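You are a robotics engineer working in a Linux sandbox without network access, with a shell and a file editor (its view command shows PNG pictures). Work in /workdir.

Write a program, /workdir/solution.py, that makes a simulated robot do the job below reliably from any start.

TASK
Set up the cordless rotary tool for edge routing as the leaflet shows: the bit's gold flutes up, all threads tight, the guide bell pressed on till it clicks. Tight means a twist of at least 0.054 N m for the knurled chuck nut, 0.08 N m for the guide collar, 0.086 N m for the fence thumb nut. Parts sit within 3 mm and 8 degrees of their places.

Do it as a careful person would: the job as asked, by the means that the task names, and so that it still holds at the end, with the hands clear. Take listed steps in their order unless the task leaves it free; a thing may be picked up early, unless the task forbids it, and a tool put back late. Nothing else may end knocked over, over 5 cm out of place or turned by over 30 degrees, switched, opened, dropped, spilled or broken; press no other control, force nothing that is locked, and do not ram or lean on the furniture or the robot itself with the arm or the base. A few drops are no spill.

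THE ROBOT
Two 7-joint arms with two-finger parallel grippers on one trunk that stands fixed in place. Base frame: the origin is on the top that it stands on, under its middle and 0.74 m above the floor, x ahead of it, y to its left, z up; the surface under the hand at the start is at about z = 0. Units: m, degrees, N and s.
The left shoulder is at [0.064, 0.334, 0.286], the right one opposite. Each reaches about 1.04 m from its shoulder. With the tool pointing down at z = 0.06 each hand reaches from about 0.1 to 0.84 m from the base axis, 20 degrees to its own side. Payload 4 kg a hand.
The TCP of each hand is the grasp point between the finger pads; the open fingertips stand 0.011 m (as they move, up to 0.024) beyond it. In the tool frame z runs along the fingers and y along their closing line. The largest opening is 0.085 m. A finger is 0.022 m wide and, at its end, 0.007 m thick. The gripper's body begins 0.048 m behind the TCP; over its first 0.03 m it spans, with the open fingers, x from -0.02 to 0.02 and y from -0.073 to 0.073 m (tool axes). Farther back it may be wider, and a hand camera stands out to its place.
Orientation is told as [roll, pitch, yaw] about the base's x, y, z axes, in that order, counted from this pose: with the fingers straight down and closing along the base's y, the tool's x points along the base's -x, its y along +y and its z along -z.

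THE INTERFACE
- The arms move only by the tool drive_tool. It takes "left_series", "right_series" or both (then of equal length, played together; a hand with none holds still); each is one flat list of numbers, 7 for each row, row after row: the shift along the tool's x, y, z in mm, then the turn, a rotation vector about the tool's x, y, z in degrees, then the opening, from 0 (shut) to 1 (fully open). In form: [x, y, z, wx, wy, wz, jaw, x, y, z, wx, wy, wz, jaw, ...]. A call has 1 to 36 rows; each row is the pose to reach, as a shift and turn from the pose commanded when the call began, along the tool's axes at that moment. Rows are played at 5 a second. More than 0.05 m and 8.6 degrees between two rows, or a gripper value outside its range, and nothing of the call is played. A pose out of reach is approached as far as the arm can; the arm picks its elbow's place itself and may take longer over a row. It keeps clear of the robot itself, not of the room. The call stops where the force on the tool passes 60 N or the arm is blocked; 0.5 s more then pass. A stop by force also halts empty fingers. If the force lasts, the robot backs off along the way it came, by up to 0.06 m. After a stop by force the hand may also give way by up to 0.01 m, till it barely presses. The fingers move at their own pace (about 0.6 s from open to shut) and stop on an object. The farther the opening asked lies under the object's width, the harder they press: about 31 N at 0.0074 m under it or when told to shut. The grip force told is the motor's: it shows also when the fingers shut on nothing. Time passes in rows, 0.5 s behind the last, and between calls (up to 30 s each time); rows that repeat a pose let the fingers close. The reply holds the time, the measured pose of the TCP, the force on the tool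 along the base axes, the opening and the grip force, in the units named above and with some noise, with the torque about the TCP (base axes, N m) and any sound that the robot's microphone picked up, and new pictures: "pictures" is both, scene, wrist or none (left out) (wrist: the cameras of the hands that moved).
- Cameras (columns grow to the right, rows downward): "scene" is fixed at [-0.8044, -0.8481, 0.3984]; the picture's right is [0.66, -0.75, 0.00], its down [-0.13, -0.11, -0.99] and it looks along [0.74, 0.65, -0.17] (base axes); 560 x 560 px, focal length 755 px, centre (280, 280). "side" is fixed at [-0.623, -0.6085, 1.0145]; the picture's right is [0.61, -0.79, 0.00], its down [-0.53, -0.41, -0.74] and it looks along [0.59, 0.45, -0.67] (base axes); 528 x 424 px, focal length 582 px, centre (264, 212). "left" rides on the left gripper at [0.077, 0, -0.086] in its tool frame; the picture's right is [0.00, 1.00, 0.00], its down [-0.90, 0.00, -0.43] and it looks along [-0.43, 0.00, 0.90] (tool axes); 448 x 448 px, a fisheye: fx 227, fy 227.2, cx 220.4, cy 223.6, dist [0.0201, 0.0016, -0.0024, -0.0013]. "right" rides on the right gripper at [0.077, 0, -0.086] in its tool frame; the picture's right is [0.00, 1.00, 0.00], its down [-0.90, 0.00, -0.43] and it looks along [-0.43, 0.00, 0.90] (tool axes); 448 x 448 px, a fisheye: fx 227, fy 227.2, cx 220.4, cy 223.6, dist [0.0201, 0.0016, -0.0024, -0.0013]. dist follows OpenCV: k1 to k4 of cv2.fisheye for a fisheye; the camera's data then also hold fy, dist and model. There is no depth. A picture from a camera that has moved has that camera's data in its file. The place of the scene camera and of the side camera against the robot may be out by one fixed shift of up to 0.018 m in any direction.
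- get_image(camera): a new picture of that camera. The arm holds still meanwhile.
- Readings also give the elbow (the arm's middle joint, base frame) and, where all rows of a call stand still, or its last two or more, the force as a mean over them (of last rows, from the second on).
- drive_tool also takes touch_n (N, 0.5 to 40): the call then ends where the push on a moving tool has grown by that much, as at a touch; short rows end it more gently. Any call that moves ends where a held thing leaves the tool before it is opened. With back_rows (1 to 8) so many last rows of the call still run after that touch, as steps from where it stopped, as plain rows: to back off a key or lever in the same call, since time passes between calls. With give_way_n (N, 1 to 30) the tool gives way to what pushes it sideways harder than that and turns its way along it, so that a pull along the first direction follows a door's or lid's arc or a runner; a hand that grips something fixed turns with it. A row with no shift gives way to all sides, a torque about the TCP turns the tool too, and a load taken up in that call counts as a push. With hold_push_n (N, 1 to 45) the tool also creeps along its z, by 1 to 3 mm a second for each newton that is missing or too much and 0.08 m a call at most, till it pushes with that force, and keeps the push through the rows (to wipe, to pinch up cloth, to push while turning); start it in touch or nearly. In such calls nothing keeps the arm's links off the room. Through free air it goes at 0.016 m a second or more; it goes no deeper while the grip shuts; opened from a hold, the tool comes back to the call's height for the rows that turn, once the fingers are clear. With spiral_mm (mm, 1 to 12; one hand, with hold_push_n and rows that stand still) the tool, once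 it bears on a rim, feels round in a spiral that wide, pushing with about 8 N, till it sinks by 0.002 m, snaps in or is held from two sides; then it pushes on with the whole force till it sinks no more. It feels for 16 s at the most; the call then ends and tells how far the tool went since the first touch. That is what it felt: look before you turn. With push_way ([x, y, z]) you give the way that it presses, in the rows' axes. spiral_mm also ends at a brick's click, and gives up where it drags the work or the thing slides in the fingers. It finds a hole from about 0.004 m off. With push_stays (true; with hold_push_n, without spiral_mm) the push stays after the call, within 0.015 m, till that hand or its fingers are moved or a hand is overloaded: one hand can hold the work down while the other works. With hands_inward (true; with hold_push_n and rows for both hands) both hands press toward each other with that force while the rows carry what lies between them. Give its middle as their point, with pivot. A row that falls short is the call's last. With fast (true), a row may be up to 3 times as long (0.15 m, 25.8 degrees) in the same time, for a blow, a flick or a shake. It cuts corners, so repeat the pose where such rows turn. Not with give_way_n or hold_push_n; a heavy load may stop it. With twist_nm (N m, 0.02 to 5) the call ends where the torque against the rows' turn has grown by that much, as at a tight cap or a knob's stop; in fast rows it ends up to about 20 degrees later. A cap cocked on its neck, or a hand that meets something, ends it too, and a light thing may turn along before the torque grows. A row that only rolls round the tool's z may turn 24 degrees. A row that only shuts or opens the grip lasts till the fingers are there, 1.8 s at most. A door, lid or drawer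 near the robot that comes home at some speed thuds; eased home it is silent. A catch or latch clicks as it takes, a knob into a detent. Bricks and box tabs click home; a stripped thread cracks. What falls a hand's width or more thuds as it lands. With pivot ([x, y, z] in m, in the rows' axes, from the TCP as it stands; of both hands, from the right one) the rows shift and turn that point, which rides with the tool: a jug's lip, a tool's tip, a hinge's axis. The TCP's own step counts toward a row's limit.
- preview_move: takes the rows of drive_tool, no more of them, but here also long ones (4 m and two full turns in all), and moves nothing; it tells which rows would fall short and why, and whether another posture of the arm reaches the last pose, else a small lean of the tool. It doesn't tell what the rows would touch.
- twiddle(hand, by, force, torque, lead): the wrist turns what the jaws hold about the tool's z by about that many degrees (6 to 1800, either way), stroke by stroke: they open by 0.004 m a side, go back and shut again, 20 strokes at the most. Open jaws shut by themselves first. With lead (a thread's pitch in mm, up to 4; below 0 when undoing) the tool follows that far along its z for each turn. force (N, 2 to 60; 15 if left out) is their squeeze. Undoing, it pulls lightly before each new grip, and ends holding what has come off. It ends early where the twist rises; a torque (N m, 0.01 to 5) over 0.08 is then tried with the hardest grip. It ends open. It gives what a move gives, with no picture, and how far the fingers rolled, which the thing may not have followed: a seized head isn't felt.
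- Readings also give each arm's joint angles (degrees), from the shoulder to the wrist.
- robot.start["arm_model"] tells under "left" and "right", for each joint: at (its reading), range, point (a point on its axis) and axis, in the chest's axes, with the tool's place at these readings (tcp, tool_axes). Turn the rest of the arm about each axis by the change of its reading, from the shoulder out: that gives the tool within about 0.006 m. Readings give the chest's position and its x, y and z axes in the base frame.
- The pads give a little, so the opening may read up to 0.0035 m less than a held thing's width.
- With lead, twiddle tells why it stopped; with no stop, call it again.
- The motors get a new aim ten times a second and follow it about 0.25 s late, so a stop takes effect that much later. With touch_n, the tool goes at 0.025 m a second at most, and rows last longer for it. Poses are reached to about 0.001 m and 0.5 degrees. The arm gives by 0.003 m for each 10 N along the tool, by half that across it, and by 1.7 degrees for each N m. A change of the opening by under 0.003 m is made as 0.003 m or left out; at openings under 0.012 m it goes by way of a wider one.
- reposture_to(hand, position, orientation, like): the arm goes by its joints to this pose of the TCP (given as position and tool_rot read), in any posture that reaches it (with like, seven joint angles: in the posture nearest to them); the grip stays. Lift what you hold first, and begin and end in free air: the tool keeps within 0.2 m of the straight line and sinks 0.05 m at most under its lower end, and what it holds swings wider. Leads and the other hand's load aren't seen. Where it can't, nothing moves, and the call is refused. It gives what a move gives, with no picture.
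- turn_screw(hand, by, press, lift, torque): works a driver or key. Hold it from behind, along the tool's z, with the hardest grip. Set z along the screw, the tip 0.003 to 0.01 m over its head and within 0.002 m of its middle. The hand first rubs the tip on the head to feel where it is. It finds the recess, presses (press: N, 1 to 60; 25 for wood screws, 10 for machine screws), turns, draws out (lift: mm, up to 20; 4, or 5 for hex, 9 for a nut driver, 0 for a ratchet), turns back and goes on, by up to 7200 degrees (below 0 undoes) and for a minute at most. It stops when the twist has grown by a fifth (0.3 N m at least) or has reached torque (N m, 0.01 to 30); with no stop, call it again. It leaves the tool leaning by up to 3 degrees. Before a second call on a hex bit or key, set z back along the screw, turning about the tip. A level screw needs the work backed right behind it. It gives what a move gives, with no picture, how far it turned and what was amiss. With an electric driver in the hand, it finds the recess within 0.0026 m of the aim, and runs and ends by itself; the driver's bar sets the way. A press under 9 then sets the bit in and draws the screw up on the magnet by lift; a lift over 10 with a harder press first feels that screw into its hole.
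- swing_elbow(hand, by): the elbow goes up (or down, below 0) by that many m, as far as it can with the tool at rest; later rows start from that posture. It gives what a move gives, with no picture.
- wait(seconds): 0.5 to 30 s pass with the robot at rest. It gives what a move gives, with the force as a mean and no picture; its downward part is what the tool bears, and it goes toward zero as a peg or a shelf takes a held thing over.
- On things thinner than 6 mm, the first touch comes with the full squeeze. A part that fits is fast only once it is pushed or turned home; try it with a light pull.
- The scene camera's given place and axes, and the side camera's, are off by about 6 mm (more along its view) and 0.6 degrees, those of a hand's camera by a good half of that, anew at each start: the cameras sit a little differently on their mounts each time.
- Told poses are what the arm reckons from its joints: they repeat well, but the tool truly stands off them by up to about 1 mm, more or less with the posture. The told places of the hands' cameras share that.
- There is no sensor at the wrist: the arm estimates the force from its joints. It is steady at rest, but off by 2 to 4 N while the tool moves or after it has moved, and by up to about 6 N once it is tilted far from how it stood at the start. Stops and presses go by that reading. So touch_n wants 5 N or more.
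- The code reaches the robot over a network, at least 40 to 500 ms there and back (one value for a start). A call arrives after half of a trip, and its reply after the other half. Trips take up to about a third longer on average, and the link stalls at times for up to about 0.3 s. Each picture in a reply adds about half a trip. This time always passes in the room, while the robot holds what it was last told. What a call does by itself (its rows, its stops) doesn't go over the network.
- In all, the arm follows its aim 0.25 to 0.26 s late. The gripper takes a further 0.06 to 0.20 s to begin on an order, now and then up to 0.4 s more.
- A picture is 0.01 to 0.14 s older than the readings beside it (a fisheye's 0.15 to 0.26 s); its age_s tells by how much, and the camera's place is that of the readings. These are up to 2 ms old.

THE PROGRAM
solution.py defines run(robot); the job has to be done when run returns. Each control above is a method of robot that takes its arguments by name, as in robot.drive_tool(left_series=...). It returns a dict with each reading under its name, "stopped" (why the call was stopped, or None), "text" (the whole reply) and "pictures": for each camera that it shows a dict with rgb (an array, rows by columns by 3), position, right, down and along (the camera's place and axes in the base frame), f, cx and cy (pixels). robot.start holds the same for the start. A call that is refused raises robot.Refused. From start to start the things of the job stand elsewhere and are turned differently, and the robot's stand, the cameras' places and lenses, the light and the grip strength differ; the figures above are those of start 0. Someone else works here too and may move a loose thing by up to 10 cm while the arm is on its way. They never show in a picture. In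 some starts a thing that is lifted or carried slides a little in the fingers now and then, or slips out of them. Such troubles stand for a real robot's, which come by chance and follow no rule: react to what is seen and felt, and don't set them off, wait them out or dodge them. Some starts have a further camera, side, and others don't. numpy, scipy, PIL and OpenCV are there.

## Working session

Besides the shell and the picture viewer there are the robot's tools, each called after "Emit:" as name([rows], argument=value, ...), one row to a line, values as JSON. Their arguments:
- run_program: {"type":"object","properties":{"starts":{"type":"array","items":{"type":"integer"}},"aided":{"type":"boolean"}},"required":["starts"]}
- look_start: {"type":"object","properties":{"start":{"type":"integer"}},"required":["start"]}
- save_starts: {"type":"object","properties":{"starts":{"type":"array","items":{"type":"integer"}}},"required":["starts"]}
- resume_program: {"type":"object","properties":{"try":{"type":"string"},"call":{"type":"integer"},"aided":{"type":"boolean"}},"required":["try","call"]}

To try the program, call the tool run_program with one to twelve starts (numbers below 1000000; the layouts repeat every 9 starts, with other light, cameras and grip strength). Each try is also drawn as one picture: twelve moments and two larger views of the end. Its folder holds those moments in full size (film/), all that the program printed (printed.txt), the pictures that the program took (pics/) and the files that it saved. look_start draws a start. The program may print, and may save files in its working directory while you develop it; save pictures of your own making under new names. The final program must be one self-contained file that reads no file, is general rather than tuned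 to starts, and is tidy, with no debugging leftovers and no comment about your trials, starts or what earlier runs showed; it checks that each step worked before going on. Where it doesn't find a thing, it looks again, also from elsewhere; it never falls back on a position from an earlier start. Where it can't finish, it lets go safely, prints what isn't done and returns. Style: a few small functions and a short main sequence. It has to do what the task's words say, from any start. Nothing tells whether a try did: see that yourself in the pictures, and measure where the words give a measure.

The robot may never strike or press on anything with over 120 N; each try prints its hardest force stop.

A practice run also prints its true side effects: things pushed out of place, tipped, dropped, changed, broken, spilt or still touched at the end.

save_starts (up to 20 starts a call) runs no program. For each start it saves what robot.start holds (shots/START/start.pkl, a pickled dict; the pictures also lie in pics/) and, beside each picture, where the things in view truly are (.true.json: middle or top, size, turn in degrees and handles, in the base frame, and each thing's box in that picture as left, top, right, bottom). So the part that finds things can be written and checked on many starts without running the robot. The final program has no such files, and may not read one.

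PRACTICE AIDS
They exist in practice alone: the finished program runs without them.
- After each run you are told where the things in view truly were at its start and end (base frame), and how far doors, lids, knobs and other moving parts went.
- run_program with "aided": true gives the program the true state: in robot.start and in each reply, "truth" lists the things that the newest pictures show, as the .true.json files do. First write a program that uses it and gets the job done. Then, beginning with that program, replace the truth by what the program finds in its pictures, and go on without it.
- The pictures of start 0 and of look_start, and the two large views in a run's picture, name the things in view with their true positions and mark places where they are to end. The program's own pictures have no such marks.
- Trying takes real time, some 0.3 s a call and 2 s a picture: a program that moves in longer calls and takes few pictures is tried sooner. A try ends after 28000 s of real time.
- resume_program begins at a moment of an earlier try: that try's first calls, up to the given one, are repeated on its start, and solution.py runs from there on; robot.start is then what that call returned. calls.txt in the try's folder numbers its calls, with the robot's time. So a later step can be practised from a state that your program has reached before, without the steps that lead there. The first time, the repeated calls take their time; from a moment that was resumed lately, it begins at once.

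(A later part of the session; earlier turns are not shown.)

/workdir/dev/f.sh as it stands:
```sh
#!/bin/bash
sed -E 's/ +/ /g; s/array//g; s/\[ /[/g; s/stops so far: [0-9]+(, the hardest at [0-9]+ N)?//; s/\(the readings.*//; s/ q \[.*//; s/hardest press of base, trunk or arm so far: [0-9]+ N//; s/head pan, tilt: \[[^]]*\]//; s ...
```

```bash
cd /workdir && cat src/1_vision.py src/2_parts.py
```

```text
"""Sets up the cordless rotary tool for edge routing, in the leaflet's order.

The right hand fits the collet, bit, chuck nut and collar, the left hand the bell, fence and thumb nuts.
Things are found with the hand cameras, by matching their outlines at their known heights.
A pose is [x, y, z, heading] in m and degrees; a fifth figure tells how far the thing leans toward its heading.
A hand's heading is the side on which its camera stands out.
"""
import re
from contextlib import contextmanager, suppress
from copy import copy
from dataclasses import dataclass, replace
from functools import partial
from itertools import product

import cv2
import numpy as np
from scipy.optimize import least_squares
from scipy.spatial import ConvexHull
from scipy.spatial.transform import Rotation

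MM = 0.001
SILHOUETTE_POINTS = 48


class Unfinished(Exception):
    """A step could not be done."""


# ---------------------------------------------------------------- poses and outlines

def spin(heading, tilt=0.0):
    """Axes with that heading, tipped over toward it by tilt."""
    return Rotation.from_euler("ZY", [heading, tilt], degrees=True).as_matrix()


def shifted(pose, x=0.0, y=0.0, z=0.0, turn=0.0):
    """The pose moved along its own axes."""
    return np.r_[pose[:3] + spin(pose[3]) @ [x, y, z], pose[3] + turn, pose[4:]]


def placed(pose, z=None, heading=None):
    """The pose with another height or heading."""
    return np.r_[pose[:2], pose[2] if z is None else z, pose[3] if heading is None else heading, pose[4:]]


def apart(a, b):
    """Distance of two poses in plan."""
    return np.linalg.norm(np.subtract(a[:2], b[:2]))


def is_within(points, pose, half_size):
    """Whether each point lies, in plan, in a rectangle round a pose."""
    return (np.abs((points - pose[:3]) @ spin(pose[3]))[..., :2] < half_size).all(axis=-1)


def wrapped(angle, middle=0.0):
    return (angle - middle + 180) % 360 - 180 + middle


def grid(centre, cells, cell):
    """Points of the level plane round centre, in rows along x."""
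    steps = np.arange(-cells, cells + 1) * cell
    return np.dstack(np.meshgrid(steps, steps, 0, indexing="ij")) + centre[:3]


def circle(radius, brighter=0, centre=(0, 0), arc=(0, 360), count=24, wall=0):
    """An outline: rows of [x, y, z, the way on in x, y, z, brighter, wall], anticlockwise, from sizes in mm.

    brighter is 1 where the outside is the brighter side, -1 where the inside is, 0 for either.
    wall is the height of a side face that looks like the top, so that its lower edge shows instead.
    """
    angles = np.radians(np.linspace(*arc, count, endpoint=False))
    return np.array([((centre[0] + radius * x) * MM, (centre[1] + radius * y) * MM, 0, -y, x, 0, brighter, wall * MM)
                     for x, y in zip(np.cos(angles), np.sin(angles))])


def sides(corners, brighter=0, count=14, wall=0):
    """An outline along a chain of corners."""
    corners = np.array([(x, y, 0) for x, y in corners]) * MM
    return np.array([(*a + step * (b - a), *(b - a) / np.linalg.norm(b - a), brighter, wall * MM)
                     for a, b in zip(corners, corners[1:]) for step in np.linspace(0.08, 0.92, count)])


def box(back, front, half_width, brighter=0):
    return sides([(back, -half_width), (front, -half_width), (front, half_width),
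                  (back, half_width), (back, -half_width)], brighter)


def drum(radius, bottom, top, top_radius=None):
    """Corners of a round solid, from sizes in mm."""
    return np.vstack([circle(radius)[:, :3] + [0, 0, bottom * MM],
                      circle(top_radius or radius)[:, :3] + [0, 0, top * MM]])


def block(xs, ys, zs):
    return np.array(list(product(xs, ys, zs))) * MM


def silhouette(corners, brighter, eye, count=SILHOUETTE_POINTS):
    """The outline of a convex solid as it shows from eye."""
    rays = (corners - eye) @ Rotation.align_vectors(eye - corners.mean(0), [0, 0, 1])[0].as_matrix()
    hull = corners[ConvexHull(rays[:, :2] / rays[:, 2:]).vertices]
    ways = np.roll(hull, -1, axis=0) - hull
    lengths = np.linalg.norm(ways, axis=1)
    ends, marks = np.cumsum(lengths), (np.arange(count) + 0.5) / count * lengths.sum()
    side = np.searchsorted(ends, marks)
    way = (ways / lengths[:, None])[side]
    return np.c_[hull[side] + way * (marks - (ends - lengths)[side])[:, None], way, np.tile([brighter, 0], (count, 1))]


def laid(outline, pose, on=0.0):
    """An outline's points in the base frame, each taken on along its way by so much."""
    return (outline[:, :3] + on * outline[:, 3:6]) @ spin(*pose[3:]).T + pose[:3]


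def cast(outline, pose, eye):
    """An outline cast from eye on the level plane through the pose: rows of [x, y, outward x, outward y, brighter]."""
    rays = np.array([laid(outline, pose, on) - eye for on in (0, 0.1 * MM)])
    points, ahead = (eye - pose[:3] + rays * (pose[2] - eye[2]) / rays[..., 2:])[..., :2]
    way = (ahead - points) / np.linalg.norm(ahead - points, axis=1)[:, None]
    return np.c_[points, way[:, 1], -way[:, 0], outline[:, 6]]


# ---------------------------------------------------------------- pictures

class View:
    """A fisheye picture, and where it was taken. The mount is the camera's own shift and turn off its told place."""

    def __init__(self, picture, mount):
        self.rgb = picture["rgb"].astype(np.float32)
        self.focal = np.array([picture["f"], picture["fy"]])
        self.centre = np.array([picture["cx"], picture["cy"]])
        self.bend = [*picture["dist"][::-1], 1]
        self.told_position = np.array(picture["position"])
        self.told_axes = Rotation.from_matrix(np.c_[picture["right"], picture["down"], picture["along"]]).as_matrix()
        self.remount(mount)

    def remount(self, mount):
        self.position = self.told_position + self.told_axes @ mount[:3]
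        self.axes = self.told_axes @ Rotation.from_rotvec(mount[3:]).as_matrix()
        return self

    def toned(self, tone):
        """The same view, bright where it has that tone."""
        view = copy(self)
        view.rgb = np.dstack([(60 + 150 * tone(self.rgb)).clip(0)] * 3)
        return view

    def project(self, points):
        local = (points - self.position) @ self.axes
        aside = np.hypot(local[..., 0], local[..., 1]) + 1e-12
        angle = np.arctan2(aside, local[..., 2])
        scale = angle * np.polyval(self.bend, angle ** 2) / aside
        return local[..., :2] * scale[..., None] * self.focal + self.centre

    def at(self, pixels):
        return cv2.remap(self.rgb, pixels.astype(np.float32), None, cv2.INTER_CUBIC, borderMode=cv2.BORDER_REPLICATE)

    def plan(self, centre, cells, cell):
        """The level plane through centre as seen from above, and which of it lies in the picture."""
        pixels = self.project(grid(centre, cells, cell))
        return self.at(pixels).clip(0), np.linalg.norm(pixels - self.centre, axis=2) < 0.95 * self.focal[0]

    def pixel_size(self, point):
        return np.linalg.norm(point[:3] - self.position) / self.focal[0]


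def edge_fields(image, seen):
    """Edge directions of a plan, levelled in strength: two signed layers and two that ignore the sign."""
    gx, gy = np.gradient(cv2.GaussianBlur(np.sqrt(image), (0, 0), 1.0), axis=(0, 1))
    xx, yy, xy = (gx * gx).mean(2), (gy * gy).mean(2), (gx * gy).mean(2)
    power = xx + yy + 0.12 ** 2
    fields = np.dstack([gx.mean(2) / np.sqrt(power), gy.mean(2) / np.sqrt(power), (xx - yy) / power, 2 * xy / power])
    return fields * seen[..., None]


def outline_scores(fields, shape, margin, cell):
    """How well a cast outline fits the edge fields at each cell that lies margin cells inside them."""
    nx, ny, sign = shape[:, 2:].T
    weights = np.c_[sign * nx, sign * ny, (sign == 0) * (nx * nx - ny * ny), (sign == 0) * 2 * nx * ny]
    kernel = np.zeros((2 * margin + 1, 2 * margin + 1, 4), np.float32)
    np.add.at(kernel, tuple(np.rint(shape[:, :2] / cell).astype(int).T + margin), weights / len(shape))
    return cv2.matchTemplate(fields, kernel, cv2.TM_CCORR)


def patch_scores(tones, shape, margin, cell):
    """The same by a plan's tones, for cast silhouettes that are filled in one over the other."""
    kernel = np.zeros((2 * margin + 1, 2 * margin + 1), np.float32)
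    for piece in shape.reshape(-1, SILHOUETTE_POINTS, 5):
        corners = np.rint(16 * (piece[:, 1::-1] / cell + margin)).astype(np.int32)
        cv2.fillConvexPoly(kernel, corners, 1.0 if piece[0, 4] < 0 else -0.5, shift=4)
    return cv2.matchTemplate(tones, cv2.GaussianBlur(kernel, (0, 0), 1.0), cv2.TM_CCOEFF_NORMED).clip(0) ** 2


def goldness(image):
    return np.log((image[..., 0] + image[..., 1] + 16) / (2 * image[..., 2] + 16))


def darkness(image):
    return np.log(263 / (image.mean(2) + 8)) / 3


def excess(tones, inner, outer):
    """How much each spot's tone exceeds that of its surroundings; sizes in cells."""
    return cv2.GaussianBlur(tones, (0, 0), inner) - cv2.GaussianBlur(tones, (0, 0), outer)


def paleness(view, centre, cells, cell, radius):
    """A penalty for each cell round centre where a disc is no more golden than its surroundings."""
    margin = int(6 * radius / cell)
    gold = excess(goldness(view.plan(centre, cells + margin, cell)[0]), 0.6 * radius / cell, 3 * radius / cell)
    return np.clip(0.5 - 5 * gold[margin:-margin, margin:-margin], 0, 1)


def flute_scores(view, tip, cells, cell):
    """How much a thin gold rod seems to stand at each cell round tip, with its upper end at that height."""
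    layers = []
    for depth in np.linspace(1, 23, 12) * MM:
        image, seen = view.plan(tip[:3] - [0, 0, depth], cells, cell)
        layers.append(excess(goldness(image) * seen, MM / cell, 3 * MM / cell))
    return np.mean(layers, axis=0)


def trace(view, outline, pose, reach):
    """Where the picture's edges lie beside the outline: pixels, their normals and how sure each is."""
    pixels = view.project(laid(outline, pose))
    along = view.project(laid(outline, pose, 0.1 * MM)) - pixels
    along /= np.linalg.norm(along, axis=1)[:, None]
    across = np.c_[-along[:, 1], along[:, 0]]
    steps = np.arange(-reach - 0.5, reach + 0.55, 0.1)
    rays = pixels[:, None] + steps[:, None] * across[:, None]
    profiles = np.mean([view.at(rays + aside * along[:, None]) for aside in (-0.7, 0, 0.7)], axis=0)
    change = profiles[:, 10:] - profiles[:, :-10]
    sign = outline[:, 6:7]
    strength = np.where(sign != 0, change.mean(2) * sign, np.sqrt((change ** 2).mean(2)))
    best = strength.argmax(1)
    sure = np.clip(strength.max(1) / 12 - 0.3, 0, 1) * (best > 0) * (best < strength.shape[1] - 1)
    return pixels + steps[5 + best, None] * across, across, sure


def misfit(view, outline, edges, pose):
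    pixels, across, sure = edges
    return ((view.project(laid(outline, pose)) - pixels) * across).sum(1) * sure


class Clutter:
    """A map of how unlike the bare top each place round centre looks, from 0 to 1."""

    CELL, CELLS = 2 * MM, 150

    def __init__(self, views, centre, mostly_bare):
        self.centre = np.r_[centre[:2], 6 * MM]
        sample, maps = mostly_bare(grid(self.centre, self.CELLS, self.CELL)), []
        for view in views:
            image, seen = view.plan(self.centre, self.CELLS, self.CELL)
            tones = np.dstack([np.log(image.mean(2) + 8) / 0.5, goldness(image) / 0.2])
            maps.append(np.where(seen, np.linalg.norm(tones - np.median(tones[seen & sample], axis=0), axis=2), 1))
        self.map = np.clip(2 * np.min(maps, axis=0) - 1, 0, 1)

    def under(self, pose, xs, ys=None):
        """The mean over a grid of places, given in the pose's axes."""
        offsets = np.dstack(np.meshgrid(xs, xs if ys is None else ys)).reshape(-1, 2) @ spin(pose[3])[:2, :2].T
        cells = np.rint((pose[:2] + offsets - self.centre[:2]) / self.CELL).astype(int) + self.CELLS
        return self.map[tuple(cells.clip(0, 2 * self.CELLS).T)].mean()


# ---------------------------------------------------------------- the parts

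@dataclass(eq=False)
class Part:
    name: str
    outline: object       # of its top face; the bit has none and is told by its flutes
    height: float         # of that face above its foot
    width: float = 0.0    # between the fingers
    reach: float = 0.0    # height of the TCP above that face when gripping
    least: float = 0.6    # score from which it counts as seen
    turns: bool = False   # whether its heading matters
    gold: float = 0.0     # radius of a golden patch round its origin
    vague: float = 1.0    # how much less exactly than a plain ring its outline is found
    ahead: float = 0.0    # how far it is gripped from the middle of that face, along its heading
    solids: tuple = ()    # convex pieces, where it is told by their silhouettes instead
    faces: tuple = ()     # further level faces that help to tell it
    tilt: float = 0.0     # how far it has fallen over toward its heading
    spare: float = 0.01   # how much wider than it the fingers open
    stubby: bool = False  # whether it is so short that its patch of tone tells its heading better than its edges

    @property
    def jaw(self):
        """The opening with which the fingers go round it."""
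        return self.width + self.spare

    def edges(self, pose, eye):
        """The outline that shows from eye when the part has that pose."""
        eye = (eye - pose[:3]) @ spin(*pose[3:])
        if self.solids:
            far_first = sorted(self.solids, key=lambda solid: -np.linalg.norm(solid[0].mean(0) - eye))
            return np.vstack([silhouette(*solid, eye) for solid in far_first])
        outline = self.outline.copy()
        outline[:, 2] -= outline[:, 7] * (np.cross(eye - outline[:, :3], outline[:, 3:6])[:, 2] > 0)
        return outline


def rings(hole, rim, brighter=0):
    return np.vstack([circle(hole, 1), circle(rim, brighter)])


STAND = Part("tool stand", np.vstack([box(-42, 42, 42, -1), box(-23, 23, 23, 1)]), 46 * MM, least=0.42, turns=True,
             faces=(Part("foot plate", box(-65, 65, 41, -1), 6 * MM), Part("tool body", circle(21.5, 1), 113 * MM)))
RACK = Part("rack", box(-85, 85, 20, -1), 12 * MM, turns=True)
LEAFLET = Part("leaflet", None, 0.0, turns=True, solids=[(block((0, 2), (-210, 210), (0, 100)), 0)])
SHAFT = Part("tool shaft", rings(2.7, 4.1, -1), 167 * MM)
COLLET = Part("collet", rings(1.8, 3.5), 20 * MM, 7 * MM, 16.5 * MM, least=0.5, gold=3.5 * MM)
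BIT = Part("bit", None, 58 * MM, 3.2 * MM, -8 * MM, least=0.15)
CHUCK_NUT = Part("chuck nut", rings(1.7, 5.9), 22 * MM, 15 * MM, 8 * MM)
CHUCK_TOP = replace(CHUCK_NUT, outline=circle(5.9, -1, count=36))
COLLAR = Part("guide collar", rings(10, 13.6), 33 * MM, 30 * MM, 3 * MM, least=0.5)
BELL = Part("guide bell", np.vstack([circle(29, arc=(55, 310), count=32, wall=3), circle(19, count=32),
                                     sides([(21, -29), (56, -29), (56, 29), (21, 29)], wall=3)]),
            53 * MM, 58 * MM, -3 * MM, least=0.52, turns=True, vague=2, ahead=11.5 * MM)
FENCE = Part("fence", np.vstack([circle(2.45, 1, (13, side), count=12) for side in (-20, 20)] + [box(-19, 24, 29, -1)]),
             10 * MM, 58 * MM, 11 * MM, turns=True)
FENCE_TOP = replace(FENCE, outline=box(-19, 24, 29, -1), vague=8)
THUMB_NUT = Part("thumb nut", rings(2, 7.6), 14 * MM, 16 * MM, 12.5 * MM, least=0.52, gold=7.6 * MM)
ON_TOOL = {CHUCK_NUT: CHUCK_TOP, FENCE: FENCE_TOP}  # parts whose holes are filled once they are fitted


@dataclass(eq=False)
class Fallen(Part):
    """A part that has fallen over. Its origin is on its axis, and the TCP's place is told from there."""
    tone: object = goldness   # by which it stands out from the top
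    lies: float = 0.0         # height of its origin above the top
    aside: float = 0.0        # how far it is gripped to the left of its origin
    floor: float = 1.5 * MM   # how near to its foot the fingertips may come
    askew: float = 0.0        # how far off its axis the hand may be turned, to grip it just for moving it
    slides: tuple = (0,)      # how far from the usual place it may be gripped for that
    leans: tuple = (27, -35)  # of a hand that is to right it, turned as it is and the other way


def fallen(part, tilt, lies, height, solids, **changes):
    """A part on its side, from its pieces' heights above its foot, and the heights of its origin. Sizes in mm."""
    solids = [(corners - [0, 0, height * MM], brighter) for corners, brighter in solids]
    shape = Fallen(part.name, None, height * MM, part.width, least=0.55, turns=True, solids=solids, tilt=tilt)
    return replace(shape, lies=lies * MM, **changes)


def bell_on_side(side):
    """The bell lying with its plate to the left (1) or right (-1). It is gripped by its upper stud."""
    plate = np.vstack([drum(29, 50, 53), block((21, 56), (-29, 29), (50, 53))])
    solids = [(corners @ spin(90 * side).T, -1) for corners in (plate, drum(18, 17, 50, 25), drum(18, 0, 17))]
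    return fallen(BELL, 78, 26, 38, solids, tone=darkness, least=0.45, width=4 * MM, spare=0.018,
                  ahead=-32 * MM, aside=45 * MM * side, reach=24 * MM, floor=54.5 * MM, leans=(29, -49))


SHORT = {"stubby": True, "least": 0.45, "spare": 0.02, "askew": 90, "slides": (0, -8 * MM, 8 * MM)}
FALLEN = {
    COLLET: [fallen(COLLET, 90, 3.3, 11, [(drum(3.5, 12, 20), -1), (drum(2.7, 0, 12), -1)], **SHORT)],
    BIT: [fallen(BIT, 90, 1.6, 46, [(drum(1.6, 34, 58), -1), (drum(1.6, 0, 34), 1)], floor=23 * MM,
                 least=0.7, spare=9 * MM, askew=30, slides=np.arange(0, -41, -8) * MM, leans=(38, -38))],
    CHUCK_NUT: [fallen(CHUCK_NUT, 90, 7.3, 9, [(drum(7.5, 0, 17), -1), (drum(6.2, 17, 22), 1)], **SHORT)],
    COLLAR: [fallen(COLLAR, 90, 15.5, 19, [(drum(15, 4, 33), -1), (drum(16.5, 0, 4), -1)], tone=darkness,
                    floor=6 * MM, **SHORT)],
    BELL: [Fallen(**{**vars(BELL), "tilt": 52}, tone=darkness, lies=47.6 * MM, leans=(16, -36)),
           bell_on_side(1), bell_on_side(-1)],
    THUMB_NUT: [fallen(THUMB_NUT, 90, 7.8, 9, [(drum(8, 4, 14), -1), (drum(4.5, 0, 4), -1)], **SHORT)]}
IN_PLAN = np.diag([MM, MM, MM, 1, 1])[[0, 1, 3]]  # the ways in which a pose can change on a level plane


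def score_maps(view, part, poses, cells, cell):
    """For each of the poses, which differ in heading, how well the part fits at each cell round it."""
    if part is BIT:
        yield flute_scores(view, poses[0], cells, cell)
        return
    shapes = [cast(part.edges(pose, view.position), pose, view.position) for pose in poses]
    margin = int(np.abs(np.vstack(shapes)[:, :2]).max() / cell) + 2
    image, seen = view.plan(poses[0], cells + margin, cell)
    fields, scores = (image[..., 0], patch_scores) if part.stubby else (edge_fields(image, seen), outline_scores)
    penalty = paleness(view, poses[0], cells, cell, part.gold) if part.gold else 0
    faces = [score_maps(view, face, [placed(pose, face.height) for pose in poses], cells, cell) for face in part.faces]
    for shape, *others in zip(shapes, *faces):
        yield np.mean([scores(fields, shape, margin, cell) - penalty, *others], axis=0)


def spot(views, part, guess, reach, turn=10, allowed=None):
    """The best pose for a part near guess that all views agree on, and its score."""
    poses = [shifted(guess, turn=by) for by in (np.arange(-turn, turn + 1, 3) if part.turns else [0])]
    size = 0 if part is BIT else np.linalg.norm(part.edges(guess, views[0].position)[:, :3], axis=1).max()
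    cell = max(0.5 * min(view.pixel_size(guess) for view in views), size / 45)
    cells = int(reach / cell) + 1
    points = grid(guess, cells, cell)
    barred = 10 * ~allowed(points) if allowed else 0
    finds = []
    for pose, *maps in zip(poses, *(score_maps(view, part, poses, cells, cell) for view in views)):
        least = np.min([cv2.dilate(scores, np.ones((3, 3))) for scores in maps], axis=0) - barred
        merit = least + np.mean(maps, axis=0)
        best = np.unravel_index(np.argmax(merit), merit.shape)
        finds.append((merit[best], np.r_[points[best], pose[3:]], least[best]))
    return max(finds, key=lambda find: find[0])[1:]


def fit_edges(views, part, pose, free):
    """The pose that fits the part's edges best, changed only in the ways that the rows of free give."""
    for search in (2.5, 1.8, 1.3):
        outlines = [part.edges(pose, view.position) for view in views]
        traces = [(view, outline, trace(view, outline, pose, search)) for view, outline in zip(views, outlines)]
        step = least_squares(lambda x: np.hstack([misfit(*traced, pose + x @ free) for traced in traces]),
                             np.zeros(len(free)), loss="cauchy", f_scale=0.4).x
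        pose = pose + step @ free
    return pose


def sight(view, part, guess, reach):
    """A part's pose as one close view shows it, or None where it isn't seen. Glare may hide its colour there."""
    pose, score = spot([view], replace(part, gold=0), guess, reach)
    if score < part.least:
        return None
    return fit_edges([view], part, pose, np.diag([MM, MM, MM, 1])[:4 if part.turns else 2])


def sight_held(view, part, guess):
    """The pose of a flat part that may have slid and tipped between the fingers, or None where it isn't seen."""
    slides = [np.r_[shifted(guess, z=-drop * MM), tilt] for drop, tilt in product(range(0, 13, 3), range(-15, 16, 5))]
    pose, score = max((spot([view], part, slide, 8 * MM, turn=0) for slide in slides), key=lambda find: find[1])
    return fit_edges([view], part, pose, np.diag([MM, MM, MM, 0, 1])[[0, 1, 2, 4]]) if score >= part.least else None


def cross_flutes(views, guess):
    """Where the bit stands, from views of two sides, or None where it isn't seen."""
    cell, cells = 0.1 * MM, 140
    maps = np.array([flute_scores(view, guess, cells, cell)[90:-90, 90:-90] for view in views])
    row, column = np.unravel_index(np.argmax(maps.sum(0)), maps.shape[1:])
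    if maps[:, row, column].min() < BIT.least:
        return None
    return guess + np.r_[(row - 50) * cell, (column - 50) * cell, 0, 0]


def spot_fallen(views, part, place, levels):
    """The way in which a part best seems to lie near a place, on one of the levels: shape, pose and score."""
    return max(((shape, *spot(views, shape, np.r_[place[:2], level + shape.lies, 0, shape.tilt],
                              8 * MM + part.width / 2, turn=180))
                for shape, level in product(FALLEN[part], levels)), key=lambda find: find[2])


def suspects(views, part, allowed):
    """Places where a patch of the part's tone looks like the part fallen over, the likeliest first."""
    shape, cells, size = FALLEN[part][-1], 260, 1 + 0.3 * part.width / MM
    views = [view.toned(shape.tone) for view in views]
    centre = np.r_[np.mean([view.position[:2] for view in views], axis=0), shape.lies + 3 * MM]
    points, plans = grid(centre, cells, MM), [view.plan(centre, cells, MM) for view in views]
    patches = np.min([excess(image[..., 0], size, 3 * size) * seen for image, seen in plans], axis=0) * allowed(points)
    finds = []
    for _ in range(8):
        best = np.unravel_index(np.argmax(patches), patches.shape)
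        finds.append((patches[best], spot_fallen(views, part, points[best], [3 * MM])[2], points[best]))
        patches[np.linalg.norm(points - points[best], axis=2) < 12 * MM + part.width / 2] = 0
    return [place for _, score, place in sorted(finds, key=lambda find: -find[0] * find[1]) if score > 0.4][:3]


def at_rest(part, shape, pose, level):
    """The height and tilt in which a fallen part rests at a pose. The long bit may reach over an edge."""
    if part is not BIT:
        return placed(pose, z=level(pose[:3]) + shape.lies)
    along, slopes = np.linspace(0, part.height, 20) - shape.height, np.arange(-10, 11) / 20
    under = level(pose[:3] + np.outer(along, spin(pose[3])[:, 0]))
    heights = (under - np.outer(slopes, along)).max(axis=1)
    best = np.argmin(heights + slopes * along.mean())
    return np.r_[pose[:2], heights[best] + shape.lies, pose[3], 90 - np.degrees(np.arctan(slopes[best]))]


def sight_closely(views, part, place, level):
    """The shape and pose of a part that close views show near a place, standing or fallen over; or None."""
    upright, standing = max((spot(views, part, np.r_[place[:2], base + part.height, 0], part.width, turn=180)
                             for base in (0, RACK.height)), key=lambda find: find[1])
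    views = [view.toned(FALLEN[part][0].tone) for view in views]
    shape, pose, score = spot_fallen(views, part, place, (0, RACK.height / 2, RACK.height))
    if standing > (0.62 if shape.stubby else max(score, 0.7)):
        return part, upright
    if score < shape.least:
        return None
    for _ in range(2):
        pose = at_rest(part, shape, pose, level)
        pose = spot(views, shape, pose, 6 * MM, turn=30)[0] if shape.stubby else fit_edges(views, shape, pose, IN_PLAN)
    return shape, pose
```

```bash
cd /workdir && cat dev/log.py; cat runs/065_start70/log.txt | dev/f.sh 190 | head -90
```

```text
import pickle as _pk, time as _time
import builtins as _b
_LOG=open('log.txt','a',buffering=1)
def print(*a,**k):
    _b.print(*a,file=_LOG)
    if a and str(a[0]).startswith(('Done','Not done')): _b.print(*a)
np.set_printoptions(precision=2,suppress=True,linewidth=260)
def _mm(p): return None if p is None else np.array(p,float)*([1e3]*3+[1]*(len(p)-3))
_N=[0]; _TRUTH={}; _HANDS=[]; _BENCH=[None]
class _Robot:
    def __init__(s,r): s._r=r; s.start=r.start; s.Refused=r.Refused
    def __getattr__(s,n):
        f=getattr(s._r,n)
        def g(**k):
            _N[0]+=1; r=f(**k)
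            if n=='get_image': _note(r)
            if n=='preview_move': s.preview=r['text']
            return r
        return g
def _note(r):
    tr=r.get('truth')
    if not tr: return
    if isinstance(tr,dict): tr=tr.get('things',tr)
    held=[h for h in _HANDS if h.hold]
    for t in tr:
        c=np.array(t['centre']); key=t['name']; old=_TRUTH.setdefault(key,[])
        if held and held[0].hold.part.name in key and np.linalg.norm(c-held[0].position)<0.07:
            h=held[0]; print('    TRUE in hand',key,h.axes.T@(c-h.position)*1e3,'tilt',t['tilt'],'yaw',t['yaw']-h.aim[3],'w',h.width)
        elif not any(np.linalg.norm(c-o)<0.0012 for o in old):
            if old and not ('thumb' in key and len(old)==1): print('    TRUE moved',key,c*1e3,'yaw',t['yaw'],'tilt',t['tilt'])
            old.append(c)
_read=Hand.read
def _r(self,reply):
    _read(self,reply); self.reply=reply; self.q=reply[self.side+'_joint angles']; self.force=reply[self.side+'_contact_force']
    if self not in _HANDS: _HANDS.append(self)
    x=[l for l in reply['text'].split('\n') if l and not l.startswith(('left_','right_','chest','t:','left joints','right joints','truth'))]
    if x and hasattr(self,'aim'): print('    ! #%d t=%.0f'%(_N[0],reply['t']),self.side[0],_mm(self.position),self.force,'w',self.width,' | '.join(x).replace('the force on the tool changed by as much as was asked; the commanded pose now lies on the row\'s line, as far along as the tool got','touch')[:230])
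Hand.read=_r
def _wrap(owner,name,show):
    f=getattr(owner,name) if not isinstance(owner,dict) else owner[name]
    def g(*a,**k):
        r=f(*a,**k); show(r,*a,**k); return r
    if isinstance(owner,dict): owner[name]=g
    else: setattr(owner,name,g)
G=globals()
_wrap(G,'spot_standing',lambda r,v,p,*a,**k:print('    spot #%d'%_N[0],p.name,len(v),_mm(r[0]),'%.2f'%r[1]))
_wrap(G,'sight',lambda r,v,p,*a,**k:r is not None or print('    not sighted #%d'%_N[0],p.name))
_wrap(G,'sight_held',lambda r,v,p,g:print('    sight_held #%d'%_N[0],p.name,_mm(r),'expected',_mm(g)))
_wrap(G,'suspects',lambda r,v,p,a:print('    suspects #%d'%_N[0],p.name,[_mm(x) for x in r]))
_wrap(G,'sight_closely',lambda r,v,p,a,*_:print('    sight_fallen #%d'%_N[0],p.name,_mm(a),r and (r[0].tilt,getattr(r[0],'aside',None),_mm(r[1]))))
_wrap(G,'hold_at',lambda r,*a:print('    hold',r.part.name,r.part.tilt,r.point*1e3,'lean',r.lean))
_wrap(G,'seating',lambda r,h,*a:h.hold.part.tilt and print('    seating',_mm(r)))
_wrap(Hand,'ease',lambda r,h,p:print('  ease',_mm(p),_mm(h.position)))
_wrap(G,'cross_flutes',lambda r,v,g:print('    flutes',_mm(r),'guess',_mm(g)))
_wrap(Hand,'triangulate',lambda r,h,p,s,g,sl:print('  tri',p.name,_mm(r),'guess',_mm(g),'mount',h.mount[:3]*1e3,np.degrees(h.mount[3:]),'each',*[_mm(x[1]) for x in s[:2]]))
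_wrap(Hand,'settle',lambda r,h,pose:print('  settle #%d'%_N[0],_mm(pose),'miss',(h.position-pose[:3])*1e3,'q',np.round(h.q).astype(int)))
_wrap(Hand,'lower',lambda r,h,d:print('  lower',h.force,'top',_mm(held_pose(h)) if h.hold else ''))
_wrap(Hand,'move',lambda r,h,pose,*a,**k:r or print('  SHORT',_mm(pose),_mm(h.position),h.q))
_wrap(Hand,'can_follow',lambda r,h,path,jaw:r or print('    cannot follow',_mm(path[-1]),'z',[round(p[2],2) for p in path[:4]],h.robot.preview[28:130]))
_wrap(G,'plan_grip',lambda r,h,b,p,*a:print('  plan',p.name,_mm(r[0]),[float(l[3]) for l in r[1]]))
_wrap(G,'plan_set_down',lambda r,*a:print('  free place #%d'%_N[0],_mm(r[-1])))
_wrap(G,'shows_at',lambda r,v,p,pose:print('  shows #%d'%_N[0],p.name,r,_mm(pose),[h.width for h in _HANDS]))
_wrap(Hand,'go',lambda r,h,*a,**k:h.elbow[0]>0.26 and print('    ELBOW',h.elbow,_mm(h.aim),np.round(h.q).astype(int)))
_wrap(Hand,'twiddle',lambda r,h,*a:print('    q',np.round(h.q).astype(int)))
_wrap(G,'find_tool',lambda r,h:(_BENCH.__setitem__(0,r),print('  pegs',*r.pegs*1e3,r.rack[3])))
_wrap(Bench,'add_leaflet',lambda r,b,*a:print('  leaflet',b.boxes[-1][0]*1e3,np.degrees(np.arctan2(b.boxes[-1][1][1,1],b.boxes[-1][1][0,1]))))
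import sys as _sys
def _score(r,v,p,g,*a,**k):
    f=_sys._getframe(2)
    if f.f_code.co_name=='sight':
        n=[]
        while f and len(n)<9: n.append(f.f_code.co_name); f=f.f_back
        print('    SCORE',p.name.replace(' ','_'),next((x for x in('check_hold','take','sight_on_tool','calibrate','pick') if x in n),'?'),'%.2f'%(r[1]-p.least))
_wrap(G,'spot',_score)
_wrap(Hand,'grip',lambda r,h,o:o or print('  shut',h.width,_mm(h.position),h.force))
def _peek(h,*a):
    h.robot.get_image(camera=h.side)
_free=plan_set_down
def plan_set_down(h,*a):
    _peek(h); return _free(h,*a)
def _save(name,*objs):
    _pk.dump([{k:v for k,v in o.__dict__.items() if k not in('robot','reply')} if isinstance(o,(Hand,Bench)) else o for o in objs],open(name+'.state','wb'))
def _load(f,*objs):
    s=_pk.load(open(f,'rb'))
    for h,d in zip(objs,s): h.__dict__.update(d)
    return s[len(objs):]
_as=assemble
def assemble(l,r):
    for s in _as(l,r):
        print('== #%d t'%_N[0],max(l.reply['t'],r.reply['t']),'real',round(_time.time()-_T0))
        if _BENCH[0]: _save('s%d'%_N[0],l,r,_BENCH[0])
        yield s
_T0=_time.time()
_run=run
def run(robot):
    import traceback,resource
    try: _run(_Robot(robot))
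    except Exception:
        t=traceback.format_exc(); print(t); _b.print('Traceback',t[-700:])
    print('maxrss MB',resource.getrusage(resource.RUSAGE_SELF).ru_maxrss//1024,'cpu',round(_time.process_time()))
== #0 t 0.0 real 0
Step: finding the tool
 spot #14 tool stand 2 [123.52 -52.19 46 -90 ] 0.65
 SCORE tool_shaft calibrate 0.38
 SCORE tool_shaft calibrate 0.37
 SCORE tool_shaft calibrate 0.38
 SCORE tool_shaft calibrate 0.38
 SCORE tool_shaft calibrate 0.38
 spot #41 rack 2 [154.42 126.68 12 -90 ] 0.98
 leaflet [375.79 81.1 88.25] 96.00000000000001
 pegs [154 77 23] [154.28 127 23 ] [154.57 177 23 ] -90.32480293865645
== #41 t 71.9 real 67
Step: collet
 spot #51 collet 2 [154.37 78.74 33 180 ] 0.74
 plan collet [154.37 78.74 49.5 90 0 ] [55.0, 125.0]
 SCORE collet pick 0.22
 SCORE collet pick 0.21
 SCORE collet take 0.27
 ease [154.87 78.68 49.24 90 0 ] [153.9 78.2 48.8]
 settle #73 [154.87 78.68 49.24 90 0 ] miss [-0.47 0.62 0.06]
 ! #74 t=123 r [151.6 79.6 48.9] [-0.8, 1.6, -0.4] w 0.0101  | stopped in row 1 (right hand): the force on the tool passed its limit at 60 N 
 shut 0.0101 [151.6 79.6 48.9] [-0.8, 1.6, -0.4]
 settle #79 [154.87 78.68 50.24 90 0 ] miss [0.13 -0.08 -0.14]
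 ! #80 t=130 r [155 78.3 49.8] [-1.3, -0.3, -0.9] w 0.0132  | stopped in row 1 (right hand): the force on the tool passed its limit at 60 N 
 shut 0.0132 [155 78.3 49.8] [-1.3, -0.3, -0.9]
 settle #86 [154.87 78.68 51.24 90 0 ] miss [0.03 -0.58 -0.04]
 shut 0.0072 [152.5 77.2 48.4] [-6.5, -2.3, 6.5]
 settle #93 [154.87 78.68 51.24 112.5 0 ] miss [-0.77 0.52 -0.44]
 ! #94 t=150 r [153 77.6 48.4] [4.8, 2.9, -3.5] w 0.0067  | stopped in row 2 (right hand): the force on the tool passed its limit at 60 N 
 shut 0.0067 [153 77.6 48.4] [4.8, 2.9, -3.5]
 hold collet 0.0 [0.33 0 15.67] lean 0.200000304615332
 ! #95 t=152 r [155.5 77.1 57.1] [1.2, 0.5, -0.6] w 0.0  | stopped in row 4 (right hand): the held thing left the tool; the commanded pose is now the measured one
 SHORT [153 77.6 78.4 112.8 0.2] [155.5 77.1 57.1] [71.3, 36.2, -7.8, 110.0, 8.3, 34.9, 27.8]
Trying again: the collet slipped out of the fingers.
 spot #111 collet 2 [151.73 78.58 33 180 ] 0.79
 plan collet [151.73 78.58 49.5 90 0 ] [55.0, 125.0]
 SCORE collet pick 0.34
 SCORE collet pick 0.23
 SCORE collet take 0.28
 ease [152.11 78.73 49.1 90 0 ] [152.4 78.6 49.3]
 settle #129 [152.11 78.73 49.1 90 0 ] miss [0.29 -0.03 0.4 ]
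 ! #130 t=205 r [152.5 79.5 48.5] [2.6, 1.4, -0.1] w 0.0072  | stopped in row 2 (right hand): the force on the tool passed its limit at 60 N 
 shut 0.0072 [152.5 79.5 48.5] [2.6, 1.4, -0.1]
 ! #131 t=208 r [150.5 77.9 47.3] [-1.4, 1.5, -1.3] w 0.0173  | stopped in row 1 (right hand): the force on the tool passed its limit at 60 N 
 settle #136 [152.11 78.73 49.1 112.5 0 ] miss [-0.51 0.17 1 ]
 ! #137 t=217 r [152.1 76.5 50.2] [-7.7, -5.0, 16.4] w 0.0072  | stopped in row 2 (right hand): the force on the tool passed its limit at 60 N 
 shut 0.0072 [152.1 76.5 50.2] [-7.7, -5.0, 16.4]
 hold collet 0.0 [1.97 0 17.63] lean -0.30059314104816603
 ! #138 t=219 r [155.6 80.5 56 ] [-1.3, 0.7, -0.9] w 0.0  | stopped in row 5 (right hand): the force on the tool passed its limit at 60 N 
 SHORT [152.1 76.5 80.2 111.88 -0.3 ] [155.6 80.5 56 ] [64.1, 37.9, -16.5, 108.6, 13.8, 36.7, 22.7]
Trying again: the collet slipped out of the fingers.
 spot #153 collet 2 [157.46 77.47 20 180 ] 0.62
 suspects #153 collet []
 plan collet [157.46 77.47 36.5 210 0 ] [210.0]
 SCORE collet pick 0.32
 SCORE collet take 0.31
 ease [157.72 81.95 36.5 210 0 ] [157.1 82.6 37.5]
 settle #169 [157.72 81.95 36.5 210 0 ] miss [0.08 -0.25 0.8 ]
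 shut 0.0103 [158.4 81 37 ] [1.1, -2.1, 1.4]
 settle #172 [157.72 81.95 37.5 210 0 ] miss [0.18 -0.25 0.5 ]
 shut 0.0103 [157.8 80.6 37.7] [2.6, -2.0, 0.6]
 settle #176 [157.72 81.95 38.5 210 0 ] miss [-0.02 0.05 1 ]
 shut 0.0103 [158.5 81 39.2] [3.4, -1.7, 1.0]
 settle #179 [157.72 81.95 39.5 210 0 ] miss [-0.02 0.05 0.8 ]
 shut 0.0103 [158.5 81 40.4] [1.2, -0.1, 0.9]
 settle #185 [157.72 81.95 40.5 210 0 ] miss [-0.32 0.05 0.6 ]
 shut 0.0103 [157.9 80.7 41.3] [0.5, -2.0, 0.5]
Trying again: the fingers missed the collet.
 spot #199 collet 2 [157.56 76.77 20 180 ] 0.62
 suspects #199 collet []
 plan collet [157.56 76.77 36.5 150 0 ] [90.0, 150.0]
 SCORE collet pick 0.30
 SCORE collet pick 0.33
Trying again: the views of the collet disagree.
 spot #219 collet 2 [152.33 80.33 33 180 ] 0.62
 suspects #219 collet []
 plan collet [152.33 80.33 49.5 90 0 ] [55.0, 125.0]
 SCORE collet pick 0.23
 SCORE collet pick 0.25
 SCORE collet take 0.27
 ease [152.05 78.98 49.53 90 0 ] [152 79.6 50.4]
 settle #240 [152.05 78.98 49.53 90 0 ] miss [-0.15 -0.28 0.47]
 shut 0.0072 [152.3 77.8 48.4] [4.9, -1.4, -1.2]
 settle #244 [152.05 78.98 49.53 112.5 0 ] miss [-0.25 0.02 0.27]
 ! #245 t=372 r [152.7 78.6 49.5] [-1.4, 0.1, -3.9] w 0.0065  | stopped in row 1 (right hand): the force on the tool passed its limit at 60 N 
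 shut 0.0065 [152.7 78.6 49.5] [-1.4, 0.1, -3.9]
 hold collet 0.0 [0.68 0 16.47] lean 0.3000041123069801
Trying again: the collet slipped out of the fingers.
 spot #260 collet 2 [152.89 82.16 20 180 ] 0.66
 plan collet [152.89 82.16 36.5 105 0 ] [70.0, 140.0]
```

```bash
cd /workdir && cat runs/065_start70/log.txt | dev/f.sh 170 | sed -n 91,175p | grep -v SCORE; ls runs/065_start70 runs/065_start70/film; sed -n 70,96p runs/065_start70/calls.txt | cut -c1-200
```

```text
Trying again: the collet has been moved.
 spot #287 collet 2 [150.52 78.16 33 180 ] 0.71
 plan collet [150.52 78.16 49.5 75 0 ] [40.0, 110.0]
 ease [152.08 78.91 49.12 75 0 ] [152.6 78 47.9]
 settle #306 [152.08 78.91 49.12 75 0 ] miss [0.12 -0.21 -1.22]
 shut 0.0067 [152.5 78.8 48.8] [2.6, -0.2, -0.2]
 settle #310 [152.08 78.91 49.12 97.5 0 ] miss [-0.08 -0.21 -0.72]
 shut 0.0072 [152.5 79.6 48.6] [12.6, 4.1, -14.6]
 ! #312 t=468 r [152.6 76.4 48.2] [-0.4, 1.7, -1.2] w 0.0173  | stopped in row 1 (right hand): the force on the tool passed its limit at 60 N 
 settle #315 [152.08 78.91 49.12 75 0 ] miss [0.02 -0.01 -0.42]
 shut 0.0067 [152.2 78.1 48.3] [3.8, 0.8, -13.4]
 hold collet 0.0 [0.86 0 15.67] lean 0.0
 ! #317 t=477 r [152.2 79.1 74.5] [0.3, 0.8, -2.0] w 0.0  | stopped in row 6 (right hand): the held thing left the tool; the commanded pose is now the measured one
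 SHORT [152.7 79.12 79.12 75 0 ] [152.2 79.1 74.5] [71.7, 34.1, -7.6, 109.5, 6.8, 37.1, -8.1]
Trying again: the collet slipped out of the fingers.
 spot #332 collet 2 [150.68 77.96 33 180 ] 0.61
 suspects #332 collet []
 plan collet [150.68 77.96 49.5 90 0 ] [55.0, 125.0]
 ease [152.24 78.74 49.14 90 0 ] [152.2 78.7 48.9]
 settle #349 [152.24 78.74 49.14 90 0 ] miss [-0.04 0.26 -0.04]
 ! #350 t=526 r [152.4 79.2 48.7] [-0.7, -2.0, 12.6] w 0.0072  | stopped in row 2 (right hand): the force on the tool passed its limit at 60 N 
 shut 0.0072 [152.4 79.2 48.7] [-0.7, -2.0, 12.6]
 settle #354 [152.24 78.74 49.14 112.5 0 ] miss [0.26 0.16 -0.34]
 ! #355 t=533 r [153.5 82.6 56.1] [-0.1, 0.0, -1.9] w 0.0  | stopped in row 2 (right hand): the force on the tool passed its limit at 60 N 
 shut 0.0 [153.5 82.6 56.1] [-0.1, 0.0, -1.9]
Trying again: the fingers missed the collet.
 spot #369 collet 2 [151.67 78.94 33 180 ] 0.82
 plan collet [151.67 78.94 49.5 225 0 ] [225.0]
 ease [152.21 78.5 49.5 225 0 ] [151.8 79 49.8]
 settle #389 [152.21 78.5 49.5 225 0 ] miss [-0.11 -0 0.3 ]
 shut 0.0072 [149.8 76.1 48.5] [-4.5, -3.9, 0.4]
 settle #392 [152.21 78.5 49.5 247.5 0 ] miss [-0.11 -0 0.1 ]
 ! #393 t=591 r [152.9 79.6 48.3] [2.1, 2.2, -1.7] w 0.0067  | stopped in row 1 (right hand): the force on the tool passed its limit at 60 N 
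 shut 0.0067 [152.9 79.6 48.3] [2.1, 2.2, -1.7]
 hold collet 0.0 [1.55 0 15.28] lean 1.0000548225052923
 ! #394 t=592 r [151.7 78.3 48.2] [-1.9, -2.4, 1.2] w 0.0067  | stopped in row 3 (right hand): the force on the tool passed its limit at 60 N 
 SHORT [152.9 79.6 78.3 247.31 1 ] [151.7 78.3 48.2] [63.3, 38.6, -21.3, 111.4, 26.3, 34.1, 144.5]
 ! #395 t=594 r [152.7 78.5 48.3] [-3.2, -4.9, 5.6] w 0.0065  | stopped in row 2 (right hand): the force on the tool passed its limit at 60 N 
 SHORT [152.9 79.6 78.3 247.31 1 ] [152.7 78.5 48.3] [61.0, 38.6, -22.7, 111.9, 25.5, 32.9, 146.0]
 ! #396 t=594 r [152.4 81.1 48.3] [4.1, 3.2, -13.4] w 0.0067  | stopped in row 1 (right hand): the force on the tool passed its limit at 60 N 
 SHORT [152.9 79.6 48.3 247.31 1 ] [152.4 81.1 48.3] [66.4, 38.0, -18.9, 112.1, 28.2, 32.8, 141.3]
Trying again: the right hand could not get to its place.
 ! #397 t=596 r [151.1 73.1 49.4] [-2.1, -7.4, 9.6] w 0.0067  | stopped in row 4 (right hand): the force on the tool passed its limit at 60 N 
 SHORT [152.7 79.68 78.3 247.31 1 ] [151.1 73.1 49.4] [57.8, 38.8, -25.1, 112.6, 24.6, 32.6, 148.4]
 ! #398 t=598 r [154.6 79.4 78.3] [0.0, -0.2, -2.2] w 0.0  | stopped in row 3 (right hand): the held thing left the tool; the commanded pose is now the measured one
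 SHORT [152.7 79.68 78.3 247.31 1 ] [154.6 79.4 78.3] [55.3, 36.9, -28.5, 109.0, 22.4, 39.5, 150.7]
 ! #399 t=600 r [152.6 84 56.5] [3.9, 0.4, 0.5] w 0.0  | stopped in row 3 (right hand): the force on the tool passed its limit at 60 N 
 SHORT [152.4 81.1 48.3 246.57 2.6 ] [152.6 84 56.5] [61.6, 37.5, -23.2, 112.3, 28.0, 32.6, 142.9]
Not done: collet, and the steps after it (the right hand could not get to its place).
 settle #404 [152.7 79.68 78.3 247.31 1 ] miss [0.6 0.52 0.4 ]
 ! #405 t=611 r [156 81.2 56 ] [0.4, -0.3, -1.6] w 0.0  | stopped in row 19 (right hand): the force on the tool passed its limit at 60 N 
 ! #406 t=613 r [159.3 82.7 56.2] [0.6, -0.1, -1.9] w 0.0  | stopped in row 5 (right hand): the force on the tool passed its limit at 60 N 
 ease [153.41 80.84 44.3 247.31 1 ] [159.3 82.7 56.2]
 lower [0.6, -0.1, -1.9] top [158.57 81.59 40.9 247.31]
 ! #407 t=614 r [157.4 81.8 58.9] [-0.6, 0.5, 0.0] w 0.0  | stopped in row 1 (right hand): the force on the tool passed its limit at 60 N 
maxrss MB 463 cpu 36
runs/065_start70:
calls.txt
film
film.png
log.txt
pics
printed.txt
s41.state
solution.py

runs/065_start70/film:
00_0s.png
01_34s.png
02_59s.png
03_95s.png
04_122s.png
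05_154s.png
06_194s.png
07_242s.png
08_302s.png
09_413s.png
10_510s.png
11_618s.png
70 117.6 s drive_tool
71 119.0 s drive_tool
72 120.4 s drive_tool
73 121.8 s drive_tool
74 123.0 s drive_tool
75 124.2 s drive_tool
76 125.2 s drive_tool
77 126.5 s drive_tool
78 127.9 s drive_tool
79 129.3 s drive_tool
80 130.5 s drive_tool
81 131.7 s drive_tool
82 132.7 s drive_tool
83 134.1 s drive_tool
84 135.5 s drive_tool
85 136.9 s drive_tool
86 138.2 s drive_tool
87 140.0 s drive_tool
88 141.9 s drive_tool
89 143.2 s drive_tool
90 144.6 s drive_tool
91 146.0 s drive_tool
92 147.4 s drive_tool
93 148.8 s drive_tool
94 150.3 s drive_tool
95 151.9 s drive_tool
96 153.7 s drive_tool
```

```bash
cd /workdir && cat dev/t14.py dev/t15.py | head -60; ls runs/065_start70/pics | head -60; cat runs/065_start70/printed.txt | tail -20
```

```text
exec(open('dev/t11.py').read().split("def surveys")[0])
import sys
def crop(v,p,r=28,k=6):
    c=v.project(np.array(p[:3])); M=np.array([[k,0,k*(r-c[0])],[0,k,k*(r-c[1])]])
    return cv2.warpAffine(v.rgb[:,:,::-1].astype(np.uint8),M,(2*r*k,2*r*k),flags=cv2.INTER_CUBIC)
exec(open('dev/t14.py').read())
import pickle
TH={0:[(37,-115),(80,-207)],1:[(27,-140),(81,-196)],2:[(-30,-251),(129,-213)],3:[(-11,-187),(58,-206)],4:[(8,-130),(14,-88)],5:[(12,-135),(50,-111)],6:[(-45,-201),(88,-151)],7:[(24,-252),(58,-183)],8:[(-25,-122),(93,-186)]}
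def mount_of(d,key):
    l=[x for x in open(d+'/log.txt') if 'tri ' in x and any(k in x for k in key)]
    if not l: return None
    m=re.search(r'mount \[(.*?)\] \[(.*?)\]',l[-1]); return np.r_[np.array(m[1].split(),float)*1e-3,np.radians(np.array(m[2].split(),float))]
def pics(d,side): return sorted(glob.glob(f'{d}/pics/*_{side}.png'),key=lambda f:int(os.path.basename(f).split('_')[0]))
def pos(f): return np.array(json.load(open(f[:-4]+'.json'))['position'])
def data():
    SUR=[];LIE=[];CLOSE=[]
    for d in sorted(glob.glob('runs/0[3-6]*_start*')):
        if not os.path.exists(d+'/log.txt'): continue
        s=int(d.split('start')[1]); m=mount_of(d,['thumb','bell','fence']); fs=pics(d,'left')
        if m is None: continue
        P=[pos(f) for f in fs]
        if d[5:8] in('057','063'):
            for i in range(len(fs)-1):
                if np.abs(P[i]-[.09,-.206,.376]).max()<.01 and np.abs(P[i+1]-[.2,-.206,.376]).max()<.01:
                    SUR.append((s,[load(f,m) for f in fs[i:i+2]],[np.array([x/1e3,y/1e3,.014,0]) for x,y in TH[s%9]])); break
        for l in open(d+'/log.txt'):
            k=re.search(r'TRUE moved fence thumb nut \[(.*?)\].*tilt (\S+)',l)
            if k and 80<float(k[2])<100:
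                p=np.r_[np.array(k[1].split(),float)*1e-3,0]
                if p[2]>0.012 or p[2]<0: continue
                for i in range(len(fs)-1):
                    if all(apart(q,p)<.13 and .17<q[2]<.3 for q in P[i:i+2]) and abs(P[i][2]-P[i+1][2])<.003 and apart(P[i],P[i+1])>.05:
                        LIE.append((d,[load(f,m) for f in fs[i:i+2]],placed(p,.014))); break
    return SUR,LIE
if __name__=='__main__':
    SUR,LIE=data(); print(len(SUR),len(LIE))
    cv2.imwrite('dev/a.png',np.vstack([np.hstack([crop(v[i],placed(p,.008),20,3) for _,v,p in LIE[:13]]) for i in (0,1)]))
    m=mount_of('runs/063_start60',['thumb']); CL=[([load(f'runs/063_start60/pics/{n}_left.png',m) for n in ns],np.r_[p,.014,0]) for ns,p in (((594,597),(-.045,-.201)),((714,717),(-.066,-.28)))]
    ef=edge_fields
    for k in (0,3,5,8):
        def edge_fields(image,seen): return ef(np.dstack([image,(k*(goldness(image)+2).clip(0))**2]) if k else image,seen)
        t=sorted(round(float(spot(v,THUMB_NUT,p,.006)[1]),2) for s,v,ps in SUR for p in ps)
        f=sorted(round(float(spot(v,THUMB_NUT,np.r_[.145,-.206,.014,0],.24,allowed=lambda P:np.all([np.linalg.norm((P-p[:3])[...,:2],axis=-1)>.015 for p in ps],axis=0))[1]),2) for s,v,ps in SUR)
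        print(k,'true',t[:8],np.median(t),'false',f[-4:],'close',[round(float(spot(v,THUMB_NUT,p,.016)[1]),2) for v,p in CL],'lying',[round(float(spot(v,THUMB_NUT,p,.016)[1]),2) for _,v,p in LIE],flush=True)
000_left.json
000_left.png
000_right.json
000_right.png
000_scene.json
000_scene.png
000_side.json
000_side.png
014_right.json
014_right.png
018_right.json
018_right.png
025_right.json
025_right.png
029_right.json
029_right.png
033_right.json
033_right.png
037_right.json
037_right.png
040_right.json
040_right.png
047_right.json
047_right.png
051_right.json
051_right.png
059_right.json
059_right.png
063_right.json
063_right.png
072_right.json
072_right.png
076_right.json
076_right.png
082_right.json
082_right.png
120_right.json
120_right.png
131_right.json
131_right.png
135_right.json
135_right.png
143_right.json
143_right.png
146_right.json
146_right.png
152_right.json
152_right.png
169_right.json
169_right.png
179_right.json
179_right.png
182_right.json
182_right.png
189_right.json
189_right.png
194_right.json
194_right.png
229_right.json
229_right.png
Not done: collet, and the steps after it (the right hand could not get to its place).
```

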